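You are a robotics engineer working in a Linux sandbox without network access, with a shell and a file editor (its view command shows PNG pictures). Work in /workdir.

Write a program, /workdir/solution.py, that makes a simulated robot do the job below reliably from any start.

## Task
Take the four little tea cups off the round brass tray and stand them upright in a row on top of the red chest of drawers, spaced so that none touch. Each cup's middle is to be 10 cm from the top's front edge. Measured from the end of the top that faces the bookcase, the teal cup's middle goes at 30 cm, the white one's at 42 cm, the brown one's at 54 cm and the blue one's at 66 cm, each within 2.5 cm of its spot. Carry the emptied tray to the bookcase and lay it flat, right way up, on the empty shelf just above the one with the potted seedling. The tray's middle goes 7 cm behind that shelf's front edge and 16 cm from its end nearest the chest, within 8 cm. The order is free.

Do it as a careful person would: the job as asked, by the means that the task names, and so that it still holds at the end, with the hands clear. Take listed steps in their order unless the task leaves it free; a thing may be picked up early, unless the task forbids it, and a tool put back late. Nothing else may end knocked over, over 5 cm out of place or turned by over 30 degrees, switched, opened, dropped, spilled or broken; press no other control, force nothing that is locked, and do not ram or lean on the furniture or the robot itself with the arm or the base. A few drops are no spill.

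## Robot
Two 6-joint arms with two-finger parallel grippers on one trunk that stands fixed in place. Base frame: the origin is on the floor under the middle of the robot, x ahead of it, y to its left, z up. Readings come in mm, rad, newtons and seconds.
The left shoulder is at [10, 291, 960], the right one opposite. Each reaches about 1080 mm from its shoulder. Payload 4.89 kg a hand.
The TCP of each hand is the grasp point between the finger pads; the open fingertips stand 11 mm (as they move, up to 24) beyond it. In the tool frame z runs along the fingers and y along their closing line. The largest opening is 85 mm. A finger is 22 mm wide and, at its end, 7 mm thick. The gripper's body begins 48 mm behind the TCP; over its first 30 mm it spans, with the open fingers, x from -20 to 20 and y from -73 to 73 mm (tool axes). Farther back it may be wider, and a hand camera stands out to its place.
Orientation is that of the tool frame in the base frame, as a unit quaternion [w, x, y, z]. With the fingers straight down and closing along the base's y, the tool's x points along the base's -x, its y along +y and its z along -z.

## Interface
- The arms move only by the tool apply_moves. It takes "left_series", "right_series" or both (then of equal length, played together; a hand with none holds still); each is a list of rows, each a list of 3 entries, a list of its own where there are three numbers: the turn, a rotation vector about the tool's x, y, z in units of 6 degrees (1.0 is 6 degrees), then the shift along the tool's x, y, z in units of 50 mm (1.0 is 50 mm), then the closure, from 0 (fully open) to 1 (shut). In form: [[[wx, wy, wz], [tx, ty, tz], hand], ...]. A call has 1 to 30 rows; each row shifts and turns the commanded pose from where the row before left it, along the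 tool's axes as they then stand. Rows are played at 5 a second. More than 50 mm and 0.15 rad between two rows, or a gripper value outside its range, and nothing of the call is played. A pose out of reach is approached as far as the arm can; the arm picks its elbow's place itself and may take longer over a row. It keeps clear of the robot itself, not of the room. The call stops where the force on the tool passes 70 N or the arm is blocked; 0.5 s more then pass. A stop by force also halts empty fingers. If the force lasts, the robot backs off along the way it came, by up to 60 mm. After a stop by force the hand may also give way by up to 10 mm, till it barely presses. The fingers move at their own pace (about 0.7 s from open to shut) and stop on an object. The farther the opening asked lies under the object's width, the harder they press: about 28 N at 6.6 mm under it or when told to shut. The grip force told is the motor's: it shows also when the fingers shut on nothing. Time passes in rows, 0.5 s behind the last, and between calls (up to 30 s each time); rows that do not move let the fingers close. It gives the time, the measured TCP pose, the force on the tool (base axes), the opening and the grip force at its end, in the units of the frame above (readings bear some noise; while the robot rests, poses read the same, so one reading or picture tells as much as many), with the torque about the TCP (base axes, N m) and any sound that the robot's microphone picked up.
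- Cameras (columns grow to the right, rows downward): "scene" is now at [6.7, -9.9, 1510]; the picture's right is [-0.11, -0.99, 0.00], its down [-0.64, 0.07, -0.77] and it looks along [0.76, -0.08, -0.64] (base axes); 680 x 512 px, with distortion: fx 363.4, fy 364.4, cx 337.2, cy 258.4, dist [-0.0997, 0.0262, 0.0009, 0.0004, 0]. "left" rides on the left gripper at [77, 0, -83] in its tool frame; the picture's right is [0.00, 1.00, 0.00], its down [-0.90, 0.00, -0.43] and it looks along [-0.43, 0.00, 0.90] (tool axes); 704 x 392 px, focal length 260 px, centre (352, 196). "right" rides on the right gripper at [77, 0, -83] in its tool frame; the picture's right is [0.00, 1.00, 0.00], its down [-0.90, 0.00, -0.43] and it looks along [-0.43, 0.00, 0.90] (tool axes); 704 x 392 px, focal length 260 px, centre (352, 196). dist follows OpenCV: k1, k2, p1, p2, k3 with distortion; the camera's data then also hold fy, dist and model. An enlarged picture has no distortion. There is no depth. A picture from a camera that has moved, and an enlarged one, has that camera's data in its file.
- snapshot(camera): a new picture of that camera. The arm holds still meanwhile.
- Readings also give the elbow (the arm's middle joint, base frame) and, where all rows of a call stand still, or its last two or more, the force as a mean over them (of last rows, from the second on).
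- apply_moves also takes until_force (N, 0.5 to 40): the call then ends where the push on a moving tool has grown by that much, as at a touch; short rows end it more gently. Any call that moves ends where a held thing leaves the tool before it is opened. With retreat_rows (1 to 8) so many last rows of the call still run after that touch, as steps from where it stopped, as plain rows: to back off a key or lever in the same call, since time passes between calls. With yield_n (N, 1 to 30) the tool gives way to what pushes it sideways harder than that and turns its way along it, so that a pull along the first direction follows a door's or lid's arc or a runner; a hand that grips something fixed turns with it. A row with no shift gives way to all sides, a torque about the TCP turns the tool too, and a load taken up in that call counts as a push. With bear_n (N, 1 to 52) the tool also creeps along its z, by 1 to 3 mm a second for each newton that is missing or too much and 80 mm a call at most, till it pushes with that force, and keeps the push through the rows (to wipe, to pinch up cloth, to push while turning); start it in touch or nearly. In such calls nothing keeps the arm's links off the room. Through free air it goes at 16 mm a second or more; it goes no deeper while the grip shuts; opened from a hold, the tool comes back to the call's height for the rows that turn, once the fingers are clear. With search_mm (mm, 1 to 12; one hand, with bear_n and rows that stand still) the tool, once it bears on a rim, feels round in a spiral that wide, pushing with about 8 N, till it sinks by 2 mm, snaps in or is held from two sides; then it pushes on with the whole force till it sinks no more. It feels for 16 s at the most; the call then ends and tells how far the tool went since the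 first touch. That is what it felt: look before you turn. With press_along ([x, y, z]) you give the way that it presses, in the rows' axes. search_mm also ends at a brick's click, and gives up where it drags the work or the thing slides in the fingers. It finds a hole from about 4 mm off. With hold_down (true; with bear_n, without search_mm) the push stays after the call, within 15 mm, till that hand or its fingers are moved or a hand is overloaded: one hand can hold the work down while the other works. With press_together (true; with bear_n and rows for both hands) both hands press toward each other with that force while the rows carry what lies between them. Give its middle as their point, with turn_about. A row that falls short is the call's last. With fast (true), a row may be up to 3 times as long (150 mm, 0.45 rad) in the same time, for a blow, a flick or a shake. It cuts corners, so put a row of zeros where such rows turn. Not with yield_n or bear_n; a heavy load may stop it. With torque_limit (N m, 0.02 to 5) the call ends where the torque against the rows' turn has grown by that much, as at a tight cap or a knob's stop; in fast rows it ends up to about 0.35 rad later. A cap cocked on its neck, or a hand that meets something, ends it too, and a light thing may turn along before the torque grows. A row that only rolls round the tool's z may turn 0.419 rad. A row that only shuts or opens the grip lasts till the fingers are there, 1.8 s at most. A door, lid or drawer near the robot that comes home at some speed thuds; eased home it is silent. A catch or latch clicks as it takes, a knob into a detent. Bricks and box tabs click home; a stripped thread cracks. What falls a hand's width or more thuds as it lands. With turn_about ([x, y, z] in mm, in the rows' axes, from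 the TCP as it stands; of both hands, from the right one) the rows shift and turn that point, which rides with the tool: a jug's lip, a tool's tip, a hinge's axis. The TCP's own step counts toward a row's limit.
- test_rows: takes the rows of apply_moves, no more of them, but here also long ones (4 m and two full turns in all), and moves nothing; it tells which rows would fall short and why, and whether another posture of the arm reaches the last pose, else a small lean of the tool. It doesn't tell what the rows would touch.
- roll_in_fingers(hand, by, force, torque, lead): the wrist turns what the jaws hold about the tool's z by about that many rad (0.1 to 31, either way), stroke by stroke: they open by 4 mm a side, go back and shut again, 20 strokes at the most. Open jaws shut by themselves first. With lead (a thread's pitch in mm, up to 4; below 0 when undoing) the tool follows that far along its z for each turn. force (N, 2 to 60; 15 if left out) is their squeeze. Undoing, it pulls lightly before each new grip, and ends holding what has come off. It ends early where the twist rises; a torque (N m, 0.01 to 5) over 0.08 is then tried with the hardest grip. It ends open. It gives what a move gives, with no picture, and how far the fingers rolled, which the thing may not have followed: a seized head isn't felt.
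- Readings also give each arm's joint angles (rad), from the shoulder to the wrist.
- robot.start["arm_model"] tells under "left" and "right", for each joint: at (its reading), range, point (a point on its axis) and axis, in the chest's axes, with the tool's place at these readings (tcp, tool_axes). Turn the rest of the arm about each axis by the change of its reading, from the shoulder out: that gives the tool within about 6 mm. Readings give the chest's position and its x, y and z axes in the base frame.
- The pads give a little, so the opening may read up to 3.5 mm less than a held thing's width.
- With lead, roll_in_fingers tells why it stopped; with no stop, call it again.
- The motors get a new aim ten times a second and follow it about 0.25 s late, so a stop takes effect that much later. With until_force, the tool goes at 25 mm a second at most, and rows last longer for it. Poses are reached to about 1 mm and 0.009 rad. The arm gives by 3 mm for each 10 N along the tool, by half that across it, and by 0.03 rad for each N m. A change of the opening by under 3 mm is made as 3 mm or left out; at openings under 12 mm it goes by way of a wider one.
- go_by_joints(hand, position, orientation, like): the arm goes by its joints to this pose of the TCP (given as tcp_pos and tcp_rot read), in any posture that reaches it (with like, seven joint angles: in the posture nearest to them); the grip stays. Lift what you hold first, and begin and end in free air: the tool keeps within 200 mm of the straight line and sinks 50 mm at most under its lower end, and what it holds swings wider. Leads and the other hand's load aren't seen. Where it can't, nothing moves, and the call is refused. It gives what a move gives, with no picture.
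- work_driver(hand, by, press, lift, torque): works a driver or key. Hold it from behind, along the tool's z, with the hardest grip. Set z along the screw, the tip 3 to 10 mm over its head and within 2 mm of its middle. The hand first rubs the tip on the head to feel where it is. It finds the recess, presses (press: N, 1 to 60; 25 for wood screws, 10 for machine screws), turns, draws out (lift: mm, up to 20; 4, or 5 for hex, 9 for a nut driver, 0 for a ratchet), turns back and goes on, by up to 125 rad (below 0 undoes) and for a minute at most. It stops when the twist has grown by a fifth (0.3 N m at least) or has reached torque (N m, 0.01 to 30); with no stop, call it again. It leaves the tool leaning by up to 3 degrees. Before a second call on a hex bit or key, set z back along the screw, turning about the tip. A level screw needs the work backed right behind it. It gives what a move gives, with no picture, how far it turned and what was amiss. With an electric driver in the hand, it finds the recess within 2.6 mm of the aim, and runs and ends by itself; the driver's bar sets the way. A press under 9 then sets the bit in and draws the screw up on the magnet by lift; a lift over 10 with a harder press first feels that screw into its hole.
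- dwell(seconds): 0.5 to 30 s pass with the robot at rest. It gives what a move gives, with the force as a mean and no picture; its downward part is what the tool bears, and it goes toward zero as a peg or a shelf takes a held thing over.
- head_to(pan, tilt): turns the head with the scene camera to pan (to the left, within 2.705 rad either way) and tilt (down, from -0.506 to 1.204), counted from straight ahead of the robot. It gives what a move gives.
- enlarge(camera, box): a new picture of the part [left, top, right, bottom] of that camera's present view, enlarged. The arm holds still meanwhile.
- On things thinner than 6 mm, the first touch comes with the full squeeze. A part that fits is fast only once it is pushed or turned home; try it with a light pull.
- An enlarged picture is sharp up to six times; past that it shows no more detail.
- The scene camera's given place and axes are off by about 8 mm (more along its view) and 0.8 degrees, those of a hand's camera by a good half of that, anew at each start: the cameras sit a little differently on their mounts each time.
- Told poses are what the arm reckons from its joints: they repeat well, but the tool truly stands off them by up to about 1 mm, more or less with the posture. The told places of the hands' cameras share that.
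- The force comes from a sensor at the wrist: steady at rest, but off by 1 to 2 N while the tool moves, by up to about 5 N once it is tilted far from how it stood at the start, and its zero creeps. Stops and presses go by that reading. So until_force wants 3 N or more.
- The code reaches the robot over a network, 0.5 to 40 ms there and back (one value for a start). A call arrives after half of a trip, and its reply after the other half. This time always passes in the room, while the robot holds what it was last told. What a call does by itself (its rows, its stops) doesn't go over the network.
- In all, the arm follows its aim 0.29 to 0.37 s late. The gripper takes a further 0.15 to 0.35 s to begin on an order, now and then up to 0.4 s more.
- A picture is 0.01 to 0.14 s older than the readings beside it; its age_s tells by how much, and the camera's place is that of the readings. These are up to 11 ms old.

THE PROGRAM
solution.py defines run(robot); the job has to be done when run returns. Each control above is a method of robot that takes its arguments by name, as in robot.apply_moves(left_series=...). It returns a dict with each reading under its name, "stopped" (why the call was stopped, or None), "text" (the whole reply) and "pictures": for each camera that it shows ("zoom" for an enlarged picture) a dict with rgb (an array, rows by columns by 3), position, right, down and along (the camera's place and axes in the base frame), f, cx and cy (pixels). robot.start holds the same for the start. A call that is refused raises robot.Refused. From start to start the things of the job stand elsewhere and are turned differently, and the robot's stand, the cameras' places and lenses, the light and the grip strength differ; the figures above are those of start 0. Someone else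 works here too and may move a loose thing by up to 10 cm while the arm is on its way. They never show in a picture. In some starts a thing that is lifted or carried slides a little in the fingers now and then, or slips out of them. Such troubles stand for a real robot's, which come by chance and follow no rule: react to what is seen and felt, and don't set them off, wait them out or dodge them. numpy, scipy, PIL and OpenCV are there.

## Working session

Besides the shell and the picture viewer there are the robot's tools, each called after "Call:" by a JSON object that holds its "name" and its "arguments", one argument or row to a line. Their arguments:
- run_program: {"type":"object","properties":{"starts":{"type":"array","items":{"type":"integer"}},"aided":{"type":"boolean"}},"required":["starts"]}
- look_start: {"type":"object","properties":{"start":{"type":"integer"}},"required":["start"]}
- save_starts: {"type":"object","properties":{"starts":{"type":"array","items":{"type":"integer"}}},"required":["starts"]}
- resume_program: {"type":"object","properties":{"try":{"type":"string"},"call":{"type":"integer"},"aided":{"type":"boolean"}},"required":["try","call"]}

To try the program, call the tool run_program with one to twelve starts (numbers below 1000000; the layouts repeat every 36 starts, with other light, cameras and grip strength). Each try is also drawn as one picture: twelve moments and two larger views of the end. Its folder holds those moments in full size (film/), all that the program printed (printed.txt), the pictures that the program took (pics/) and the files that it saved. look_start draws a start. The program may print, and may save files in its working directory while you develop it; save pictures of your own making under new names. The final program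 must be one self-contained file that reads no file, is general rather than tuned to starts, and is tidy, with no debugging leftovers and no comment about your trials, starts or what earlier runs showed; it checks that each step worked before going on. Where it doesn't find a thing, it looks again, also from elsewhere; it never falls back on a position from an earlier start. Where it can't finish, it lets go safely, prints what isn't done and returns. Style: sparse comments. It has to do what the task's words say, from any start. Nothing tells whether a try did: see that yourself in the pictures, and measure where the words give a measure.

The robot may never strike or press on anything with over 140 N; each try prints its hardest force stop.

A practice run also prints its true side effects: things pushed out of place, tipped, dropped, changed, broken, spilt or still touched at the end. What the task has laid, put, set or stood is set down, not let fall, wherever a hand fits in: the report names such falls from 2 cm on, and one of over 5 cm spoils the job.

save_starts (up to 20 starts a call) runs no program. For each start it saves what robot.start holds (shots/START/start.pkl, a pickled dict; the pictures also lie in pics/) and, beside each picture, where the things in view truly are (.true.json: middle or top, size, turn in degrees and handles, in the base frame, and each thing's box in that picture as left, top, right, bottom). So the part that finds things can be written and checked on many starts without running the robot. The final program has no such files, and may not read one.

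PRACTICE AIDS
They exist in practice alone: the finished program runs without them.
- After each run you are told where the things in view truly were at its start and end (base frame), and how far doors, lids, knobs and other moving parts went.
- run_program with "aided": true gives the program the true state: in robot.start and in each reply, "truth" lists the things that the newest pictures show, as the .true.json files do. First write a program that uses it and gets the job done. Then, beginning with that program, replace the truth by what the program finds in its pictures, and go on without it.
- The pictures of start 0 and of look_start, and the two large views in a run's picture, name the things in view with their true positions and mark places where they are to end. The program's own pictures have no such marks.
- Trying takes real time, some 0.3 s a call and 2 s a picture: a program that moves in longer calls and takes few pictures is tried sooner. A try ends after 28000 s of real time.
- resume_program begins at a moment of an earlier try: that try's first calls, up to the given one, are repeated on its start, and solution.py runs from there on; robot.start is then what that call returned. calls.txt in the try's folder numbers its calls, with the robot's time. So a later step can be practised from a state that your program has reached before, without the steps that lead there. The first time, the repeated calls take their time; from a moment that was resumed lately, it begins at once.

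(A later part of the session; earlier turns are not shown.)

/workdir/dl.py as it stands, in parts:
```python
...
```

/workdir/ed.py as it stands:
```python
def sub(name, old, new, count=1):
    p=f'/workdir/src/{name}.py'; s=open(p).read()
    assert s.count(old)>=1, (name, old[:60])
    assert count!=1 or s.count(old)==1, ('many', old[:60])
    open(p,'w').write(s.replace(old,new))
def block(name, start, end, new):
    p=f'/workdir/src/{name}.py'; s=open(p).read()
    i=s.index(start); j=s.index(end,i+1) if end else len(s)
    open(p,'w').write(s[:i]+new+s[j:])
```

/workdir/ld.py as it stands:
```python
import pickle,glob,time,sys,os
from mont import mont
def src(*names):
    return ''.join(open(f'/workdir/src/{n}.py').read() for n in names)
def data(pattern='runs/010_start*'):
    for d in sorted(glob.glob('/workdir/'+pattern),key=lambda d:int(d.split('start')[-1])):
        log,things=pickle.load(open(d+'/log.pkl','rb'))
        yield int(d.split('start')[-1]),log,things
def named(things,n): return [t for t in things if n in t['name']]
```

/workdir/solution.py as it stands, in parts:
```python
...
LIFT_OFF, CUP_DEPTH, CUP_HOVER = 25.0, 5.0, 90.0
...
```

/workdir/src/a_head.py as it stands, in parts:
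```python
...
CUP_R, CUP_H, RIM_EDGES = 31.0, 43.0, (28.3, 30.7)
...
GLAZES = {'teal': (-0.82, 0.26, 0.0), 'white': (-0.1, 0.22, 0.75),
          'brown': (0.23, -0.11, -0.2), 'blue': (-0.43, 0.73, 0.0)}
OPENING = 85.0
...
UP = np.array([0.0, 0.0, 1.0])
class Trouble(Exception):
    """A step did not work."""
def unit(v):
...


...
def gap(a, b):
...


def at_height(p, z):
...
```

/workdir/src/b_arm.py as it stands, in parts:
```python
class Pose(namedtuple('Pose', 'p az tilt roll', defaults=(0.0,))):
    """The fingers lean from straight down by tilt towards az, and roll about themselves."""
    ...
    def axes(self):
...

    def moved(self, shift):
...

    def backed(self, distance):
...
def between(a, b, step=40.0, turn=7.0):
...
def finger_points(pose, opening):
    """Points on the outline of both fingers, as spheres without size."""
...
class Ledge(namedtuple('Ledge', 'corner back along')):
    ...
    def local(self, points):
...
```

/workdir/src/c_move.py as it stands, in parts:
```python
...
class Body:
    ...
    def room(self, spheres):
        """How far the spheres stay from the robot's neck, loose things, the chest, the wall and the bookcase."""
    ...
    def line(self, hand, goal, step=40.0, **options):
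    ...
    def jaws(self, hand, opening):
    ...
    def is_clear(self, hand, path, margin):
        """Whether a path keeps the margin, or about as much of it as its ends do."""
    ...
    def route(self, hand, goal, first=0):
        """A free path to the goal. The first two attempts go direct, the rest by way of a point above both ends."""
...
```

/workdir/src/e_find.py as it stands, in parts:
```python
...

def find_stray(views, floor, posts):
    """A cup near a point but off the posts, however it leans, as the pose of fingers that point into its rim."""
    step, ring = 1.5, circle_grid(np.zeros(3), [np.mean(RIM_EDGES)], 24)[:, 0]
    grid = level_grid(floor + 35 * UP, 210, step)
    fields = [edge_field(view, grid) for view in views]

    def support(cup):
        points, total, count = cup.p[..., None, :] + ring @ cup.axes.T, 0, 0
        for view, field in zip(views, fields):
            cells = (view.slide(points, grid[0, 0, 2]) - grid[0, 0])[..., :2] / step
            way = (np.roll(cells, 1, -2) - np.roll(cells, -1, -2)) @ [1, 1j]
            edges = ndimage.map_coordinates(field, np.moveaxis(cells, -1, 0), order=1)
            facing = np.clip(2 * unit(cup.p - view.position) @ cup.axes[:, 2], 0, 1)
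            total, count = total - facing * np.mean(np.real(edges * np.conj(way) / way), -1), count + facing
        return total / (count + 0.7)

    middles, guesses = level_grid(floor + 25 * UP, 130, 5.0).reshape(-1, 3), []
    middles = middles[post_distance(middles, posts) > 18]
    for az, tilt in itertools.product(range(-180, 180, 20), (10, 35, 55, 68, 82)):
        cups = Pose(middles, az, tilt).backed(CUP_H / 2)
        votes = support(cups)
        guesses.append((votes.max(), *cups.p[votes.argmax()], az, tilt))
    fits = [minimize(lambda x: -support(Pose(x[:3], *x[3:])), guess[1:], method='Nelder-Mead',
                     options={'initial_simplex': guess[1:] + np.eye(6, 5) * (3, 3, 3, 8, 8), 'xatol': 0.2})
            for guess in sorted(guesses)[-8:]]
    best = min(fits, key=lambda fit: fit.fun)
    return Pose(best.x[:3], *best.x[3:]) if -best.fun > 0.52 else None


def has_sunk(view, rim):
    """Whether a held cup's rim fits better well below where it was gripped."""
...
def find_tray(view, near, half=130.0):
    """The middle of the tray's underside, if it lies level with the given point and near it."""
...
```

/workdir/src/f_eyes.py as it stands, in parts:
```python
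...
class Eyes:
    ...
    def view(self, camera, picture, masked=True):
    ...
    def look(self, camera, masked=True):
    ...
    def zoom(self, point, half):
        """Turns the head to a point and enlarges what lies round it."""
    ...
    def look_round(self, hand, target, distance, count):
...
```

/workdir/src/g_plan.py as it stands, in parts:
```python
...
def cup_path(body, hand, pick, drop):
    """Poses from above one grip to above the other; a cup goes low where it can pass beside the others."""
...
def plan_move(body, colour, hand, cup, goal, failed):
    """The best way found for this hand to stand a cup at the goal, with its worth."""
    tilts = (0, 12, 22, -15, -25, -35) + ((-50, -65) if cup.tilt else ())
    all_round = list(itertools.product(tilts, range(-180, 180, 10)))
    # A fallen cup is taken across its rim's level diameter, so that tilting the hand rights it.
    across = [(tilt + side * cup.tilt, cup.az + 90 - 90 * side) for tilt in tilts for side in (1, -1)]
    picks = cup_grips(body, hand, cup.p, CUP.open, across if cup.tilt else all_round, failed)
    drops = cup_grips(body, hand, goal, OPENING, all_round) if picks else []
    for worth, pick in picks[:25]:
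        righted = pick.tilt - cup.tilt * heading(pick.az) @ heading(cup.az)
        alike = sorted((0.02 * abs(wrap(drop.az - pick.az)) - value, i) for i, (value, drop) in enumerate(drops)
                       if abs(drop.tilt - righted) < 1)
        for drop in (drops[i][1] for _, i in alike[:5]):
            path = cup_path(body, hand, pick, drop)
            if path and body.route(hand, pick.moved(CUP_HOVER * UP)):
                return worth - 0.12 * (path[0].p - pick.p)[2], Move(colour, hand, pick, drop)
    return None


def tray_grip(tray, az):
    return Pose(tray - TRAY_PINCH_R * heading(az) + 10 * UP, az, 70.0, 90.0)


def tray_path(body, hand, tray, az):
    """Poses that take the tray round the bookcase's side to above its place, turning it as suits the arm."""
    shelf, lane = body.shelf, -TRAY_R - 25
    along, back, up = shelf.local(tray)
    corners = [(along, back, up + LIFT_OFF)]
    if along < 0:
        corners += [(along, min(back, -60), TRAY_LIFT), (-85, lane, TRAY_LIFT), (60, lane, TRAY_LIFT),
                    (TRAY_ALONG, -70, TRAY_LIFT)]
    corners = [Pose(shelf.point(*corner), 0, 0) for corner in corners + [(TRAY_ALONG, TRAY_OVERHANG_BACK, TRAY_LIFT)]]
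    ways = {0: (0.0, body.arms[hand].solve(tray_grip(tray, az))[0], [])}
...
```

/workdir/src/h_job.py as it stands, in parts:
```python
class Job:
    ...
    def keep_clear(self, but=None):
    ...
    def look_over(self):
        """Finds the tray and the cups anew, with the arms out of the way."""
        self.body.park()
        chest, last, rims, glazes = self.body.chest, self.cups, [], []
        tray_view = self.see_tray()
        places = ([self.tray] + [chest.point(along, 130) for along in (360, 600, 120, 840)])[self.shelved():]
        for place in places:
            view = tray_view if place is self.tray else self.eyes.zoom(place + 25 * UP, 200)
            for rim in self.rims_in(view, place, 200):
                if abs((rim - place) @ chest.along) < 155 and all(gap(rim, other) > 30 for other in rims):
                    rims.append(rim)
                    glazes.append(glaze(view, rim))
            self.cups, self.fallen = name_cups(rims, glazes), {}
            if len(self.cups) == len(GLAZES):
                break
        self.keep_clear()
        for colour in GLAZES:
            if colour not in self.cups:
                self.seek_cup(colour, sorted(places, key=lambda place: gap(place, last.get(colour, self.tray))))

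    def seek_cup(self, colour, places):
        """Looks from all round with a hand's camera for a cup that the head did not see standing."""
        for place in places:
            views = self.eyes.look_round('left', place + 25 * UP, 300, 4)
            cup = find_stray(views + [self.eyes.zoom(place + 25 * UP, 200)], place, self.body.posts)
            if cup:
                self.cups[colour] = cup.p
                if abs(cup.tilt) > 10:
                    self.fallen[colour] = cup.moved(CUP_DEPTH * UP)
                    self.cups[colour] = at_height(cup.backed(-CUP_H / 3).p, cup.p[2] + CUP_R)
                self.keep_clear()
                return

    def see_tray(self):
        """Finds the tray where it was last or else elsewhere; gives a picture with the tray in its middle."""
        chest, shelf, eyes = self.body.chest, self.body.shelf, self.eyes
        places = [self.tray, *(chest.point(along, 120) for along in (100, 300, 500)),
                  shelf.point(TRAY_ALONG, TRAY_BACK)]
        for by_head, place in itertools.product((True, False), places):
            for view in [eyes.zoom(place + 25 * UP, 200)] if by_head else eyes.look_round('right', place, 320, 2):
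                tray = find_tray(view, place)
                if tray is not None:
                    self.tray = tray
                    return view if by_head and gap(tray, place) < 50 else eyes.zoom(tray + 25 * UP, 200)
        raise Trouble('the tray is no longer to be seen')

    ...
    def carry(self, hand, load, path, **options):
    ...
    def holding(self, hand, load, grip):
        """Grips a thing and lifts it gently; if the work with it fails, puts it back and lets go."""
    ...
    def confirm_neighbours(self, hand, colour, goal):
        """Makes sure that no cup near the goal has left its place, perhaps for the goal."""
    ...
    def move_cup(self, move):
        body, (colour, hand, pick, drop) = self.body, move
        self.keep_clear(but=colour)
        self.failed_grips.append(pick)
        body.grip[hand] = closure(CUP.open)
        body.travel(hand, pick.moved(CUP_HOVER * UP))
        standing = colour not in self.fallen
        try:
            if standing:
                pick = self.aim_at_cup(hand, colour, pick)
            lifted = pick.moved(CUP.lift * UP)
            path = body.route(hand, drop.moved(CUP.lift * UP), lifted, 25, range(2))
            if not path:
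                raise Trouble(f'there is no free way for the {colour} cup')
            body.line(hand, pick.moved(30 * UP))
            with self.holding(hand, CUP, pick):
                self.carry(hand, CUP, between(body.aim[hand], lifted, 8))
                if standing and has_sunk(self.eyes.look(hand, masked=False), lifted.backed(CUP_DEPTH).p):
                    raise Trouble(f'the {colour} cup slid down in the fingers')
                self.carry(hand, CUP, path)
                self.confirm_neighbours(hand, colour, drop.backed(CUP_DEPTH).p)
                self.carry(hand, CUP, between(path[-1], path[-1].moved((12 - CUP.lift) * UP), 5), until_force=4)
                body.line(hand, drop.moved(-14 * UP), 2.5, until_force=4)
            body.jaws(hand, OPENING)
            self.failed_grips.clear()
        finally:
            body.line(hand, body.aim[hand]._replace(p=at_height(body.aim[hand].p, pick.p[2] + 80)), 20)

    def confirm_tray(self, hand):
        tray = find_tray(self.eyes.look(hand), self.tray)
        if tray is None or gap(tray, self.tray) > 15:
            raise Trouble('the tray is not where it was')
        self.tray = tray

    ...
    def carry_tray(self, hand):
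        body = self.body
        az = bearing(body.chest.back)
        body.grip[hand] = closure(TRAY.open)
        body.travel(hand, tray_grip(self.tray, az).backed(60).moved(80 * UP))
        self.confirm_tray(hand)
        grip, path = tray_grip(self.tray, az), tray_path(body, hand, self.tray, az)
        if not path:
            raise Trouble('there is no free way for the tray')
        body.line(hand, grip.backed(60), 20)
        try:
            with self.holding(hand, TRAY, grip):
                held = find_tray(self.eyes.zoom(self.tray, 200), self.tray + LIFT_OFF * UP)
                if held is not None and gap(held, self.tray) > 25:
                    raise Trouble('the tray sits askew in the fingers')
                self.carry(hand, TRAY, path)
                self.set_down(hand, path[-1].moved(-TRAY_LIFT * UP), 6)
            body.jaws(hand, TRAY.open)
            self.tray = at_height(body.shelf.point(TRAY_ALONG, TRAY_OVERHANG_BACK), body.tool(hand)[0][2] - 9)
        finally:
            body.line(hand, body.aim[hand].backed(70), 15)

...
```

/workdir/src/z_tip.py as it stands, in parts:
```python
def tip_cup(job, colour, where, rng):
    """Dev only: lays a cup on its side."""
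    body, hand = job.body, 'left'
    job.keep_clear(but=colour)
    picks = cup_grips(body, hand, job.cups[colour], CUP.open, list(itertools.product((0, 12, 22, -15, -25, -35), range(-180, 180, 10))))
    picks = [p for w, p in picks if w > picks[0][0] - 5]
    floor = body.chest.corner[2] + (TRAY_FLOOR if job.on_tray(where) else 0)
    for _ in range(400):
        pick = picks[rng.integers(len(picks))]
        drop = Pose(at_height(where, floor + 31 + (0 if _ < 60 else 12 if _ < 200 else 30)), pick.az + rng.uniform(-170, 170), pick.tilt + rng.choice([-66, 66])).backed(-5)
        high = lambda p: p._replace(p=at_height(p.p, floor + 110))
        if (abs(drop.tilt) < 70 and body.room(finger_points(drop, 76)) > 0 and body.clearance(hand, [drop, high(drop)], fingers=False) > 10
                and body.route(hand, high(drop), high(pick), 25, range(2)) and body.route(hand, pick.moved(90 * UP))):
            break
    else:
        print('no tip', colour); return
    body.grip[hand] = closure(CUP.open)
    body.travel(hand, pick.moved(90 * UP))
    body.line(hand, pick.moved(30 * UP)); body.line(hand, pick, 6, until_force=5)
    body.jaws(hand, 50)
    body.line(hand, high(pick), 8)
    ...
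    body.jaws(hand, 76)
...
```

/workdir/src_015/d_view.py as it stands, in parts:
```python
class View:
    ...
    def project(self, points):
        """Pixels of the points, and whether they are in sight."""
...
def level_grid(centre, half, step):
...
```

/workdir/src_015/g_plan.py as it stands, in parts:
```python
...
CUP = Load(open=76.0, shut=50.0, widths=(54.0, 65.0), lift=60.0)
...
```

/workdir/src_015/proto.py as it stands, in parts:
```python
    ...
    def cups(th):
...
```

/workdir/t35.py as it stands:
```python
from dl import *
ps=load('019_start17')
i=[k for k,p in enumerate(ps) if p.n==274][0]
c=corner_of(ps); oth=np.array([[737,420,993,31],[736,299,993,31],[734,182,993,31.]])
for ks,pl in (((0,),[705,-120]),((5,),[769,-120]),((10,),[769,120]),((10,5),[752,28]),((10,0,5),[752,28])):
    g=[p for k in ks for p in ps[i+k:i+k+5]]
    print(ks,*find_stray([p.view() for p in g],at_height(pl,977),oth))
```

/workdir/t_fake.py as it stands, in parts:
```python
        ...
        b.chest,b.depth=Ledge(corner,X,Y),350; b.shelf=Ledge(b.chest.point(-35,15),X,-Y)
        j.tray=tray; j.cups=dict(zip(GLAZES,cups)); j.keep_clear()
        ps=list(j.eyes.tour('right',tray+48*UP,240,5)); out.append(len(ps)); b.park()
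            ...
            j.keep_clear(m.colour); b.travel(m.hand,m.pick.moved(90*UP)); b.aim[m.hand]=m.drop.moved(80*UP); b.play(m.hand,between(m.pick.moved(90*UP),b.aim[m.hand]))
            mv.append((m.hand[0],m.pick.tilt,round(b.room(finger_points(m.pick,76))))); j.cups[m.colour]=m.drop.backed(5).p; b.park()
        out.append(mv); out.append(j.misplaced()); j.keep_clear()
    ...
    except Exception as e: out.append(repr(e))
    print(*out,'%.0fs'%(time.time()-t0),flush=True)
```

```bash
cd /workdir && python3 - <<'EOF'
from ed import *
block('h_job',"            lifted = pick.moved(CUP.lift","    def confirm_tray",'''            path = cup_path(body, hand, pick, drop)
            if not path:
                raise Trouble(f'there is no free way for the {colour} cup')
            body.line(hand, pick.moved(30 * UP))
            with self.holding(hand, CUP, pick):
                self.carry(hand, CUP, between(body.aim[hand], path[0], 8))
                if standing and has_sunk(self.eyes.look(hand, masked=False), path[0].backed(CUP_DEPTH).p):
                    raise Trouble(f'the {colour} cup slid down in the fingers')
                self.carry(hand, CUP, path[1:])
                self.confirm_neighbours(hand, colour, drop.backed(CUP_DEPTH).p)
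                self.carry(hand, CUP, between(path[-1], path[-1]._replace(p=drop.p + 12 * UP), 5), until_force=4)
                body.line(hand, drop.moved(-14 * UP), 2.5, until_force=4)
            body.jaws(hand, OPENING)
            self.failed_grips.clear()
        finally:
            self.cups[colour] = at_height(body.aim[hand].p, self.cups[colour][2])
            body.line(hand, body.aim[hand]._replace(p=at_height(body.aim[hand].p, pick.p[2] + 80)), 20)

''')
sub('h_job',"self.seek_cup(colour, sorted(places, key=lambda place: gap(place, last.get(colour, self.tray))))","self.seek_cup(colour, [last.get(colour, places[0])] + places)")
block('h_job','    def seek_cup','    def see_tray','''    def seek_cup(self, colour, places):
        """Looks with a hand's camera for a cup that the head did not see standing: round a place, then a guess."""
        level = self.body.chest.corner[2] + 27
        for place in places:
            views = []
            for _ in range(2):
                place = at_height(place, level)
                views += self.eyes.look_round('left', place, 300, 4) + [self.eyes.zoom(place, 200)]
                cup, support = find_stray(views, place, self.body.posts)
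                if support > 0.52:
                    self.cups[colour] = cup.p
                    if abs(cup.tilt) > 10:
                        self.fallen[colour] = cup.moved(CUP_DEPTH * UP)
                        self.cups[colour] = at_height(cup.backed(-CUP_H / 3).p, cup.p[2] + CUP_R)
                    self.keep_clear()
                    return
                place = cup.p

''')
sub('e_find','''def find_stray(views, floor, posts):
    """A cup near a point but off the posts, however it leans, as the pose of fingers that point into its rim."""''','''def find_stray(views, near, posts):
    """The likeliest cup near a point, however it leans: the pose that points into its rim, and its share of edges."""''')
sub('e_find','level_grid(floor + 35 * UP, 210, step)','level_grid(near + 8 * UP, 210, step)')
sub('e_find','level_grid(floor + 25 * UP, 130, 5.0)','level_grid(near, 130, 5.0)')
sub('e_find','facing = np.clip(2 * unit(cup.p - view.position) @ cup.axes[:, 2], 0, 1)','facing = np.clip(2 * unit(cup.p - view.position) @ cup.axes[:, 2], 0, 1) * view.project(cup.p)[1]')
sub('e_find','return Pose(best.x[:3], *best.x[3:]) if -best.fun > 0.52 else None','return Pose(best.x[:3], *best.x[3:]), -best.fun')
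sub('h_job','''                held = find_tray(self.eyes.zoom(self.tray, 200), self.tray + LIFT_OFF * UP)
                if held is not None and gap(held, self.tray) > 25:
''','''                view = self.eyes.zoom(self.tray, 200)
                held = find_tray(view, self.tray + LIFT_OFF * UP)
                if held is not None and abs((held - self.tray) @ view.axes[:, 0]) > 30:
''')
s=open('src/z_tip.py').read()
s=s.replace("body.route(hand, high(drop), high(pick), 25, range(2)) and","body.is_clear(hand, [high(pick)] + between(high(pick), high(drop), 25), 15) and").replace("body.route(hand, high(drop), high(pick), 25, range(2))","between(high(pick), high(drop), 25)")
open('src/z_tip.py','w').write(s)
s=open('t_fake.py').read()
s=s.replace("mv.append((m.hand[0],m.pick.tilt,round(b.room(finger_points(m.pick,76)))))","cp=cup_path(b,m.hand,m.pick,m.drop); mv.append((m.hand[0]+m.colour[:2],m.pick.tilt,round(b.room(finger_points(m.pick,76))),round((cp[0].p-m.pick.p)[2]),round(b.chest.local(cp[len(cp)//2].p)[1]),len(cp)))")
s=s.replace("print(*out,","print(out[0],*out[6:8],*[o for o in out if isinstance(o,str)],")
s=s.replace("j.cups=dict(zip(GLAZES,cups))","j.cups=dict(zip(list(GLAZES)[::-1],cups))")
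open('t_fake.py','w').write(s)
EOF
python3 t35.py; (python3 t_fake.py $(seq 0 17) > f1.txt &  python3 t_fake.py $(seq 18 35) > f2.txt; wait); cat f1.txt f2.txt | tr -d "'" | sed 's/, / /g' | cut -c1-150
```

```text
(0,) Pose(p=array([786.7, -61.9, 975. ]), az=np.float64(-138.13947253753983), tilt=np.float64(65.0254733156171), roll=0.0) 0.38774690265066003
(5,) Pose(p=array([ 808.4, -108.8,  960.5]), az=np.float64(-160.5838656628264), tilt=np.float64(61.33099280663821), roll=0.0) 0.41491376525250356
(10,) Pose(p=array([752.4,  28.6, 982.3]), az=np.float64(-38.74662956020609), tilt=np.float64(69.16056369027507), roll=0.0) 0.4450268770642304
(10, 5) Pose(p=array([769. ,  13.2, 982.3]), az=np.float64(122.37439931284786), tilt=np.float64(61.87512890820463), roll=0.0) 0.7613265845032443
(10, 0, 5) Pose(p=array([767.7,  12.1, 983.3]), az=np.float64(123.09050881852906), tilt=np.float64(62.203114543913415), roll=0.0) 0.7799181291834307
0 [(lwh 0 20 35 110 14) (lte -15 26 35 110 12) (lbr 0 25 60 50 24) (lbl 0 28 60 100 52)] [] 5s
1 [(lwh 0 22 35 110 14) (lbl 0 28 60 100 28) (lte 22 19 35 110 13) (lbr 12 26 60 100 25)] [] 6s
2 [(lte 12 17 35 110 9) (lwh 0 28 60 100 16) (lbl 12 15 60 100 31) (lbr -25 25 60 100 25)] [] 6s
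3 [(lwh 12 12 35 110 16) (lbl 0 28 35 180 32) (lte 12 25 35 110 14) (lbr 0 28 60 100 53)] [] 6s
4 [(lwh 0 20 35 110 14) (lte -15 26 35 110 12) (lbr 0 25 60 100 25) (lbl 0 28 60 100 52)] [] 6s
5 [(lbr 0 15 35 110 21) (lte 0 28 35 110 13) (lbl 12 20 35 180 31) (lwh 12 26 35 180 24)] [] 6s
6 [(lte -15 13 35 110 11) (lwh 12 23 60 50 18) (lbl -35 13 60 100 32) (lbr -35 25 35 180 26)] [] 6s
7 [(lte -15 17 35 110 11) (lwh 0 28 60 100 17) (lbr -25 16 35 180 28) (lbl 12 26 60 100 32)] [] 6s
8 [(lwh 0 20 35 110 14) (lte 0 28 35 110 12) (lbr 0 25 35 180 30) (lbl 0 28 35 180 54)] [] 6s
9 [(lwh 12 12 35 110 16) (lte -15 24 35 110 14) (lbr 0 24 60 100 26) (lbl 0 28 60 100 52)] [] 6s
10 [(lte 12 17 35 110 9) (lwh 0 28 60 100 18) (lbr -25 22 35 180 26) (lbl 22 25 60 100 31)] [] 7s
11 [(lwh 12 12 35 110 14) (lte -25 25 35 110 12) (lbl 0 25 60 100 28) (lbr 12 26 60 50 24)] [] 7s
12 [(lte 12 17 35 110 11) (lbr 22 18 35 180 24) (lwh 12 14 60 100 21) (lbl -35 25 35 180 32)] [] 6s
13 [(lwh -35 13 35 110 15) (lbl -15 26 60 100 29) (lbr -35 8 60 100 26) (lte -35 25 35 110 13)] [] 5s
14 [(lbl 22 15 35 110 26) (lbr -15 26 35 110 23) (lte -35 7 60 100 15) (rwh -35 25 60 100 19)] [] 5s
15 [(lwh 0 20 35 110 14) (lbl 0 28 35 180 32) (lte -15 26 35 110 12) (lbr 0 28 60 100 52)] [] 5s
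16 [(lbl 12 13 35 110 24) (lbr 12 20 35 110 20) (lte 22 17 35 110 13) (lwh -35 25 35 180 18)] [] 6s
17 [(lwh 0 20 35 110 14) (lte -15 26 35 110 12) (lbr 0 25 60 50 24) (lbl 0 28 60 100 52)] [] 5s
18 [(lwh 0 20 35 110 14) (lbl 0 28 35 180 32) (lte -15 26 35 110 12) (lbr 0 28 60 100 52)] [] 6s
19 [(lte 12 16 35 110 11) (lwh 0 25 60 100 17) (lbr 22 13 35 180 28) (lbl 12 26 60 100 32)] [] 6s
20 [(lbl -15 16 35 110 25) (lbr 12 26 35 110 21) (lte 12 16 60 100 13) (lwh -35 25 35 180 19)] [] 5s
21 [(lbl 0 17 35 110 26) (lbr 0 25 35 110 23) (lwh -15 25 35 110 53) (lte 12 26 35 110 15)] [] 6s
22 [(lwh 0 20 35 110 14) (lte 0 28 35 110 13) (lbr 0 27 35 180 29) (lbl 0 28 35 180 53)] [] 6s
23 [(lbl 0 17 35 110 53) (lbr 0 28 35 110 23) (lwh -15 26 35 110 18) (lte 12 26 35 110 14)] [] 7s
24 [(lwh 0 20 35 110 14) (lbl 0 28 35 180 32) (lte -15 26 35 110 12) (lbr 0 28 60 100 52)] [] 6s
25 [(lbl 12 17 35 110 26) (lbr 0 27 35 110 20) (lte 12 15 35 110 13) (lwh -15 26 35 180 20)] [] 5s
26 [(lwh 0 20 35 110 14) (lte -15 26 35 110 12) (lbr 0 25 60 50 24) (lbl 0 28 60 100 52)] [] 6s
27 [(lbr 0 12 35 110 20) (lte 0 28 35 110 10) (lbl -15 26 35 180 30) (lwh 0 28 35 180 23)] [] 6s
28 [(lte 0 20 35 110 9) (lwh 0 28 60 100 18) (lbl 12 17 60 100 31) (lbr -15 26 35 180 27)] [] 6s
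29 [(lwh 12 15 35 110 14) (lte -25 25 35 110 13) (lbl 0 28 60 100 26) (lbr 12 26 60 50 23)] [] 6s
30 [(lwh 0 20 35 110 17) (lte 0 26 35 110 12) (lbr 12 17 35 180 29) (lbl 0 28 35 180 35)] [] 6s
31 [(lbl 0 16 35 110 26) (lbr 0 28 35 110 22) (lwh -15 26 35 110 53) (lte 0 28 35 110 14)] [] 6s
32 [(lte 22 16 35 110 11) (lwh 12 26 60 100 18) (lbl 22 18 60 100 33) (lbr -35 25 35 180 28)] [] 5s
33 [(lwh 12 17 35 110 17) (lte -25 21 35 110 12) (lbl -15 26 60 50 52) (lbr -35 25 35 180 29)] [] 5s
34 [(lwh 22 13 35 110 15) (lbl 12 26 60 100 29) (lte -35 9 35 110 13) (lbr -35 25 60 100 26)] [] 5s
35 [(lwh 12 19 35 110 17) (lte 22 20 35 110 11) (lbl -15 26 60 50 52) (lbr -35 25 35 180 28)] [] 6s
```

```bash
cd /workdir && cat dev.sh mk.sh && sh dev.sh && wc -l solution.py src/*.py
```

```text
sh mk.sh a_head.py b_arm.py c_move.py d_view.py e_find.py f_eyes.py g_plan.py h_job.py z_dev.py
cd /workdir/src; cat "$@" > ../solution.py
  1275 solution.py
    54 src/a_head.py
   135 src/b_arm.py
   122 src/c_move.py
    64 src/collect.py
   124 src/d_view.py
   199 src/e_find.py
    14 src/exp.py
   111 src/f_eyes.py
    87 src/g_plan.py
   371 src/h_job.py
   163 src/proto.py
    28 src/x_fallen.py
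    72 src/z_dev.py
    24 src/z_inj_data.py
    18 src/z_inj_tip.py
    27 src/z_inj_tray.py
    29 src/z_tip.py
  2917 total
```

```bash
cd /workdir && cat src/a_head.py src/b_arm.py src/c_move.py
```

```text
"""Stands four tea cups in a row on the red chest and shelves their brass tray."""
import itertools
from collections import namedtuple
from contextlib import contextmanager, suppress

import cv2
import numpy as np
from scipy import ndimage
from scipy.optimize import least_squares, linear_sum_assignment, minimize
from scipy.spatial.distance import cdist
from scipy.spatial.transform import Rotation

# Lengths are in mm and angles in degrees, unless said otherwise.
SPOT_ALONG, SPOT_BACK = {'teal': 300, 'white': 420, 'brown': 540, 'blue': 660}, 100
TRAY_ALONG, TRAY_BACK = 160, 70

CUP_R, CUP_H, RIM_EDGES = 31.0, 43.0, (28.3, 30.7)
TRAY_R, TRAY_RIM, TRAY_FLOOR = 110.0, 18.0, 5.0
# Log ratios of a cup's wall to its cream inside: red over green, blue over green, brightness.
GLAZES = {'teal': (-0.82, 0.26, 0.0), 'white': (-0.1, 0.22, 0.75),
          'brown': (0.23, -0.11, -0.2), 'blue': (-0.43, 0.73, 0.0)}

OPENING = 85.0
LENS = np.array([77.0, 0.0, -83.0])
LENS_AXES = np.array([[0, 1, 0], [-0.9025, 0, -0.4307], [-0.4307, 0, 0.9025]]).T
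UP = np.array([0.0, 0.0, 1.0])


class Trouble(Exception):
    """A step did not work."""


def unit(v):
    return v / (np.linalg.norm(v, axis=-1, keepdims=True) + 1e-12)


def heading(az):
    return np.array([np.cos(np.radians(az)), np.sin(np.radians(az)), 0.0])


def bearing(v):
    return float(np.degrees(np.arctan2(v[1], v[0])))


def wrap(angle):
    return (angle + 180.0) % 360.0 - 180.0


def gap(a, b):
    return float(np.hypot(a[0] - b[0], a[1] - b[1]))


def at_height(p, z):
    return np.array([p[0], p[1], z], float)

class Pose(namedtuple('Pose', 'p az tilt roll', defaults=(0.0,))):
    """The fingers lean from straight down by tilt towards az, and roll about themselves."""

    @property
    def axes(self):
        u, t, r = heading(self.az), np.radians(self.tilt), np.radians(self.roll)
        z = u * np.sin(t) - UP * np.cos(t)
        x = -u * np.cos(t) - UP * np.sin(t)
        y = np.array([-u[1], u[0], 0.0])
        return np.array([x * np.cos(r) + y * np.sin(r), y * np.cos(r) - x * np.sin(r), z]).T

    def moved(self, shift):
        return self._replace(p=self.p + shift)

    def backed(self, distance):
        return self.moved(-distance * self.axes[:, 2])


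def blend(a, b, share):
    return Pose(*(u + (v - u) * share for u, v in zip(a, b)))


def between(a, b, step=40.0, turn=7.0):
    swing = abs(b.az - a.az) + abs(b.tilt - a.tilt) + abs(b.roll - a.roll)
    n = max(1, int(np.ceil(max(np.linalg.norm(b.p - a.p) / step, swing / turn))))
    return [blend(a, b, i / n) for i in range(1, n + 1)]


def through(corners, step=40.0):
    return [pose for a, b in zip(corners, corners[1:]) for pose in between(a, b, step)]


def both_ways_round(start, goal):
    turn = wrap(goal.az - start.az)
    return [goal._replace(az=start.az + swing) for swing in (turn, turn - np.copysign(360, turn))]


class Arm:
    """Closed-form kinematics of one arm in its elbow-up posture."""

    def __init__(self, start, hand):
        model = start['arm_model'][hand]
        self.flip = np.array([1.0, -1.0 if hand == 'left' else 1.0, 1.0])
        origin = np.array(start['chest position'])
        point = (np.array(model['point']) + origin) * self.flip
        tcp = (np.array(model['tcp']) + origin) * self.flip
        q1 = model['at'][0]
        side = np.array([-np.sin(q1), np.cos(q1), 0.0])
        in_plane = lambda v: np.linalg.norm(v - side * (v @ side))
        self.base = point[0]
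        self.upper, self.fore = in_plane(point[3] - point[1]), in_plane(point[4] - point[3])
        self.offset = (point[5] - point[0]) @ side
        fifth = unit(np.array(model['axis'][5]) * self.flip)
        wrist = point[5] + fifth * ((tcp - point[5]) @ fifth)
        self.link, self.reach = np.linalg.norm(wrist - point[5]), np.linalg.norm(tcp - wrist)
        self.limits = np.delete(np.array(model['range']), 2, axis=0)

    def solve(self, pose):
        """Joint angles (rad) and spheres round the links, or None if the pose is awkward."""
        axes = pose.axes
        p, x, z = pose.p * self.flip, axes[:, 0] * self.flip, axes[:, 2] * self.flip
        wrist = p - self.reach * z
        d = wrist - self.base
        rho = np.hypot(d[0], d[1])
        if rho < self.offset + 60:
            return None
        q1 = np.arctan2(d[1], d[0]) - np.arcsin(self.offset / rho)
        u, n = np.array([np.cos(q1), np.sin(q1), 0]), np.array([-np.sin(q1), np.cos(q1), 0])
        lean = np.arctan2(z @ u, -z[2])
        link = u * np.cos(lean) + UP * np.sin(lean)
        knee = wrist - self.link * link
        h, v = (knee - self.base) @ u, knee[2] - self.base[2]
        bend = (h * h + v * v - self.upper ** 2 - self.fore ** 2) / (2 * self.upper * self.fore)
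        if not -0.93 < bend < 0.93 or abs(z @ n) > 0.94:
            return None
        q3 = np.arccos(bend)
        q2 = np.arctan2(h, v) - np.arctan2(self.fore * np.sin(q3), self.upper + self.fore * bend)
        across = link[[2, 0, 1]] * z[[1, 2, 0]] - link[[1, 2, 0]] * z[[2, 0, 1]]
        q = np.array([q1, q2, q3, lean + q2 + q3, np.pi / 2 - np.arcsin(z @ n),
                      np.arctan2(-across @ x, -link @ x)])
        if np.any(q < self.limits[:, 0] + 0.1) or np.any(q > self.limits[:, 1] - 0.1):
            return None
        elbow = self.base + self.upper * (u * np.sin(q2) + UP * np.cos(q2))
        cuff = knee - self.offset * n
        rods = [(elbow, elbow + self.offset * n, 65), (elbow, cuff, 52), (cuff - 15 * n, knee, 50),
                (knee - 15 * link, wrist, 48), (wrist - 15 * z, p - 110 * z, 46)]
        s = np.linspace(0, 1, 6)[:, None]
        spheres = [np.c_[(a + (b - a) * s) * self.flip, np.full(6, r)] for a, b, r in rods]
        return q, np.vstack(spheres + [carried(HAND_SPHERES, pose)])


HAND_SPHERES = np.array([(0, y, -68, 22) for y in (-52, -26, 0, 26, 52)]
                        + [(0, y, -95, 35) for y in (-30, 30)]
                        + [(77, 0, -88, 25), (50, 0, -105, 22)], float)
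FINGER_SPHERES = np.array([(0, y, z, 16) for y in (-40, 0, 40) for z in (-28, 4)], float)


def carried(spheres, pose):
    return np.c_[pose.p + spheres[:, :3] @ pose.axes.T, spheres[:, 3]]


def fingertip(opening):
    """How far the fingers reach beyond the grasp point; they stretch as they close."""
    return 11 + 13 * np.sqrt(max(0.0, 1 - opening / OPENING))


def finger_points(pose, opening):
    """Points on the outline of both fingers, as spheres without size."""
    outline = ((0, 0), (7, 0), (0, 12), (8, 12), (0, 24), (11, 24), (0, 37), (16, 37), (22, 50))
    grid = itertools.product((-11, -5.5, 0, 5.5, 11), (-1, 1), outline)
    return carried(np.array([(x, side * (opening / 2 + out), fingertip(opening) - back, 0)
                             for x, side, (out, back) in grid]), pose)


class Ledge(namedtuple('Ledge', 'corner back along')):
    """A level board: a front corner, the way to its back and the way along its front."""

    def point(self, along, back, up=0.0):
        return self.corner + along * self.along + back * self.back + up * UP

    def local(self, points):
        return (np.asarray(points)[..., :3] - self.corner) @ np.array([self.along, self.back, UP]).T


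def box_distance(points, low, high):
    outside = np.maximum(np.asarray(low) - points, points - np.asarray(high))
    return np.linalg.norm(np.maximum(outside, 0), axis=-1) + np.minimum(outside.max(-1), 0)



def post_distance(points, posts):
    """From each point to the nearest upright cylinder, given as x, y, top and radius."""
    side, above = cdist(points[:, :2], posts[:, :2]) - posts[:, 3], points[:, 2:3] - posts[:, 2]
    return (np.hypot(np.maximum(side, 0), np.maximum(above, 0)) + np.minimum(np.maximum(side, above), 0)).min(1)


def closure(opening):
    return float(np.clip(1 - opening / OPENING, 0, 1))


class Body:
    """Moves the hands along paths that keep clear of what has been found so far."""

    def __init__(self, robot):
        self.robot, self.state = robot, robot.start
        self.arms = {hand: Arm(robot.start, hand) for hand in ('left', 'right')}
        self.aim = {hand: self.measured_pose(hand) for hand in self.arms}
        self.grip = {hand: closure(self.width(hand)) for hand in self.arms}
        self.trail = []
        self.chest = self.shelf = self.depth = None
        self.headroom = 0.0
        self.neck = np.array([[*robot.start['chest position'][:2], 2000.0, 35.0]])
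        self.posts = np.zeros((0, 4))

    def tool(self, hand):
        w, x, y, z = self.state[hand + '_tcp_rot']
        return np.array(self.state[hand + '_tcp_pos'], float), Rotation.from_quat([x, y, z, w]).as_matrix()

    def measured_pose(self, hand):
        p, axes = self.tool(hand)
        tilt = float(np.degrees(np.arccos(np.clip(-axes[2, 2], -1, 1))))
        if tilt < 3:
            return Pose(p, bearing(-axes[:, 0]), 0.0)
        az = bearing(axes[:, 2])
        return Pose(p, az, tilt, bearing(Pose(p, az, tilt).axes.T @ axes[:, 0]))

    def width(self, hand):
        return self.state[hand + '_gripper_width']

    def room(self, spheres):
        """How far the spheres stay from the robot's neck, loose things, the chest, the wall and the bookcase."""
        far, distances = 3000, [post_distance(spheres, np.vstack([self.neck, self.posts]))]
        if self.chest:
            local = self.chest.local(spheres)
            distances += [box_distance(local, (0, 0, -far), (far, far, 0)),
                          box_distance(local, (0, -30, -far), (far, far, -85)), self.depth - local[:, 1]]
        if self.shelf:
            local = self.shelf.local(spheres)
            distances += [box_distance(local, (-25, -8, -far), (0, far, far)),
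                          box_distance(local, (-25, -8, -far), (far, far, 0)),
                          box_distance(local, (-25, -8, self.headroom), (far, far, far))]
        return float(np.min(np.min(distances, axis=0) - spheres[:, 3]))

    def clearance(self, hand, poses, fingers=True):
        least, last = np.inf, None
        for pose in poses:
            solved = self.arms[hand].solve(pose)
            if solved is None or (last is not None and np.abs(solved[0] - last).max() > 0.6):
                return -np.inf
            spheres = np.vstack([solved[1], carried(FINGER_SPHERES, pose)]) if fingers else solved[1]
            least, last = min(least, self.room(spheres)), solved[0]
        return least

    def play(self, hand, poses, **options):
        """Follows the poses; gives the reason if the robot stopped short."""
        for first in range(0, len(poses), 30):
            p, axes = self.tool(hand)
            rows, part = [], poses[first:first + 30]
            for pose in part:
                turn = Rotation.from_matrix(axes.T @ pose.axes).as_rotvec()
                shift = axes.T @ (pose.p - p)
                turn *= min(1.0, 0.148 / max(np.linalg.norm(turn), 1e-9))
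                shift *= min(1.0, 49.5 / max(np.linalg.norm(shift), 1e-9))
                rows.append([(turn / np.radians(6)).tolist(), (shift / 50).tolist(), self.grip[hand]])
                p, axes = p + axes @ shift, axes @ Rotation.from_rotvec(turn).as_matrix()
            self.state = self.robot.apply_moves(**{hand + '_series': rows}, **options)
            p, axes = self.tool(hand)
            misses = [np.linalg.norm(pose.p - p) + 100 * np.linalg.norm(pose.axes - axes) for pose in part]
            if self.state['stopped'] or misses[-1] > 20:
                reached = int(np.argmin(misses))
                self.trail += part[:reached]
                self.aim[hand] = part[reached]._replace(p=p)
                return self.state['stopped'] or 'the arm fell short'
            self.trail += part
            self.aim[hand] = part[-1]
        return None

    def line(self, hand, goal, step=40.0, **options):
        return self.play(hand, between(self.aim[hand], both_ways_round(self.aim[hand], goal)[0], step), **options)

    def jaws(self, hand, opening):
        self.grip[hand] = closure(opening)
        self.state = self.robot.apply_moves(**{hand + '_series': [[[0, 0, 0], [0, 0, 0], self.grip[hand]]]})

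    def is_clear(self, hand, path, margin):
        """Whether a path keeps the margin, or about as much of it as its ends do."""
        ends = min(self.clearance(hand, [path[0]]), self.clearance(hand, [path[-1]]))
        return self.clearance(hand, path) > np.clip(ends - 3, -20, margin)

    def route(self, hand, goal, first=0):
        """A free path to the goal. The first two attempts go direct, the rest by way of a point above both ends."""
        start, chance = self.aim[hand], np.random.default_rng(first)
        for attempt in range(first, first + 150):
            end = both_ways_round(start, goal)[attempt % 2]
            corners = [start, end]
            if attempt > 1:
                spread, (p, az, tilt, roll) = min(1.0, attempt / 40), blend(start, end, 0.5)
                p = at_height(p, max(start.p[2], end.p[2])) + spread * chance.uniform((-250, -200, 0), (80, 200, 150))
                az, tilt = az + spread * chance.uniform(-50, 50), tilt * (1 - spread * chance.uniform())
                corners.insert(1, Pose(p, az, tilt, roll))
            if self.is_clear(hand, [start] + through(corners), 20):
                return through(corners)
        return None

    def travel(self, hand, goal):
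        for first in (0, 30, 60):
            path = self.route(hand, goal, first)
            if path and not self.play(hand, path):
                return
        raise Trouble(f'the {hand} hand found no way to {np.round(goal.p)}')

    def park(self):
        for hand, arm in self.arms.items():
            place = np.array([330.0, -440.0, 900.0]) * arm.flip
            if np.linalg.norm(self.aim[hand].p - place) > 5:
                self.travel(hand, Pose(place, 0.0, 0.0))
```

```bash
cd /workdir && cat src/g_plan.py
```

```text
Load = namedtuple('Load', 'open shut widths')
CUP = Load(open=76.0, shut=50.0, widths=(54.0, 65.0))
TRAY = Load(open=40.0, shut=0.0, widths=(5.0, 18.0))
LIFT_OFF, TRAY_LIFT, CUP_HOVER, CUP_DEPTH = 25.0, 50.0, 90.0, 5.0
# Ways to carry a cup, best first: how high, and how far behind the front edge.
CUP_WAYS = ((35, 110), (35, 180), (60, 100), (60, 50))
# The lower finger goes under the tray's rim, so that has to overhang the board.
TRAY_PINCH_R, TRAY_OVERHANG_BACK = 98.0, 58.0
SHELF_HEADROOM = 240.0

Move = namedtuple('Move', 'colour hand pick drop')


def cup_grips(body, hand, rim, opening, leans, failed=()):
    """Poses with the fingers round a rim that keep clear of everything, with their worth, best first."""
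    rated = []
    for tilt, az in leans:
        pose = Pose(rim, az, tilt).backed(-CUP_DEPTH)
        fingers = body.room(finger_points(pose, opening))
        arm = body.clearance(hand, [pose, pose.moved(CUP_HOVER * UP)], fingers=False) if fingers > 3 else 0
        if arm > 12:
            tried = sum(gap(pose.p, other.p) < 20 and abs(wrap(az - other.az)) < 25 for other in failed)
            rated.append((min(fingers, 12) + 0.1 * min(arm, 50) - 0.08 * abs(tilt) - 5 * tried, pose))
    return sorted(rated, key=lambda grip: -grip[0])


def cup_path(body, hand, pick, drop):
    """Poses from above one grip to above the other; a cup goes low where it can pass beside the others."""
    chest, share = body.chest, 70 / max(gap(pick.p, drop.p), 175)
    for (lift, lane), end in itertools.product(CUP_WAYS, both_ways_round(pick, drop)):
        first, *turns, last = (blend(pick, end, part).moved(lift * UP) for part in (0, share, 1 - share, 1))
        turns = [pose.moved((lane - chest.local(pose.p)[1]) * chest.back) for pose in turns]
        path = [first] + through([first, *turns, last], 22)
        feet = np.array([pose.backed(CUP_DEPTH).p - CUP_H * UP for pose in path])
        passes = pick.tilt == drop.tilt and post_distance(feet, body.posts).min() > CUP_R + 5
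        if (passes or lift > CUP_H) and body.is_clear(hand, path, 8):
            return path
    return None


def plan_move(body, colour, hand, cup, goal, failed):
    """The best way found for this hand to stand a cup at the goal, with its worth."""
    tilts = (0, 12, 22, -15, -25, -35) + ((-50, -65) if cup.tilt else ())
    all_round = list(itertools.product(tilts, range(-180, 180, 10)))
    # A fallen cup is taken across its rim's level diameter, so that tilting the hand rights it.
    across = [(tilt + side * cup.tilt, cup.az + 90 - 90 * side) for tilt in tilts for side in (1, -1)]
    picks = cup_grips(body, hand, cup.p, CUP.open, across if cup.tilt else all_round, failed)
    drops = cup_grips(body, hand, goal, OPENING, all_round) if picks else []
    for worth, pick in picks[:25]:
        righted = pick.tilt - cup.tilt * heading(pick.az) @ heading(cup.az)
        alike = sorted((0.02 * abs(wrap(drop.az - pick.az)) - value, i) for i, (value, drop) in enumerate(drops)
                       if abs(drop.tilt - righted) < 1)
        for drop in (drops[i][1] for _, i in alike[:5]):
            path = cup_path(body, hand, pick, drop)
            if path and body.route(hand, pick.moved(CUP_HOVER * UP)):
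                return worth - 0.12 * (path[0].p - pick.p)[2], Move(colour, hand, pick, drop)
    return None


def tray_grip(tray, az):
    return Pose(tray - TRAY_PINCH_R * heading(az) + 10 * UP, az, 70.0, 90.0)


def tray_path(body, hand, tray, az):
    """Poses that take the tray round the bookcase's side to above its place, turning it as suits the arm."""
    shelf, lane = body.shelf, -TRAY_R - 25
    along, back, up = shelf.local(tray)
    corners = [(along, back, up + LIFT_OFF)]
    if along < 0:
        corners += [(along, min(back, -60), TRAY_LIFT), (-85, lane, TRAY_LIFT), (60, lane, TRAY_LIFT),
                    (TRAY_ALONG, -70, TRAY_LIFT)]
    corners = [Pose(shelf.point(*corner), 0, 0) for corner in corners + [(TRAY_ALONG, TRAY_OVERHANG_BACK, TRAY_LIFT)]]
    ways = {0: (0.0, body.arms[hand].solve(tray_grip(tray, az))[0], [])}
    for middle in (pose.p for pose in through(corners, 15)):
        onward = {}
        for turn in {turn + change for turn in ways for change in (-2, 0, 2)}:
            pose = tray_grip(middle, az + turn)
            solved = body.arms[hand].solve(pose)
            if solved and body.room(solved[1]) > 15:
                onward[turn] = min(((effort + np.sum((solved[0] - joints) ** 2), solved[0], path + [pose])
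                                    for before, (effort, joints, path) in ways.items() if abs(before - turn) <= 2),
                                   key=lambda way: way[0])
        ways = onward
    square = [way for turn, way in ways.items() if abs(wrap(az + turn - bearing(shelf.back))) <= 12]
    return min(square, key=lambda way: way[0])[2] if square else None
```

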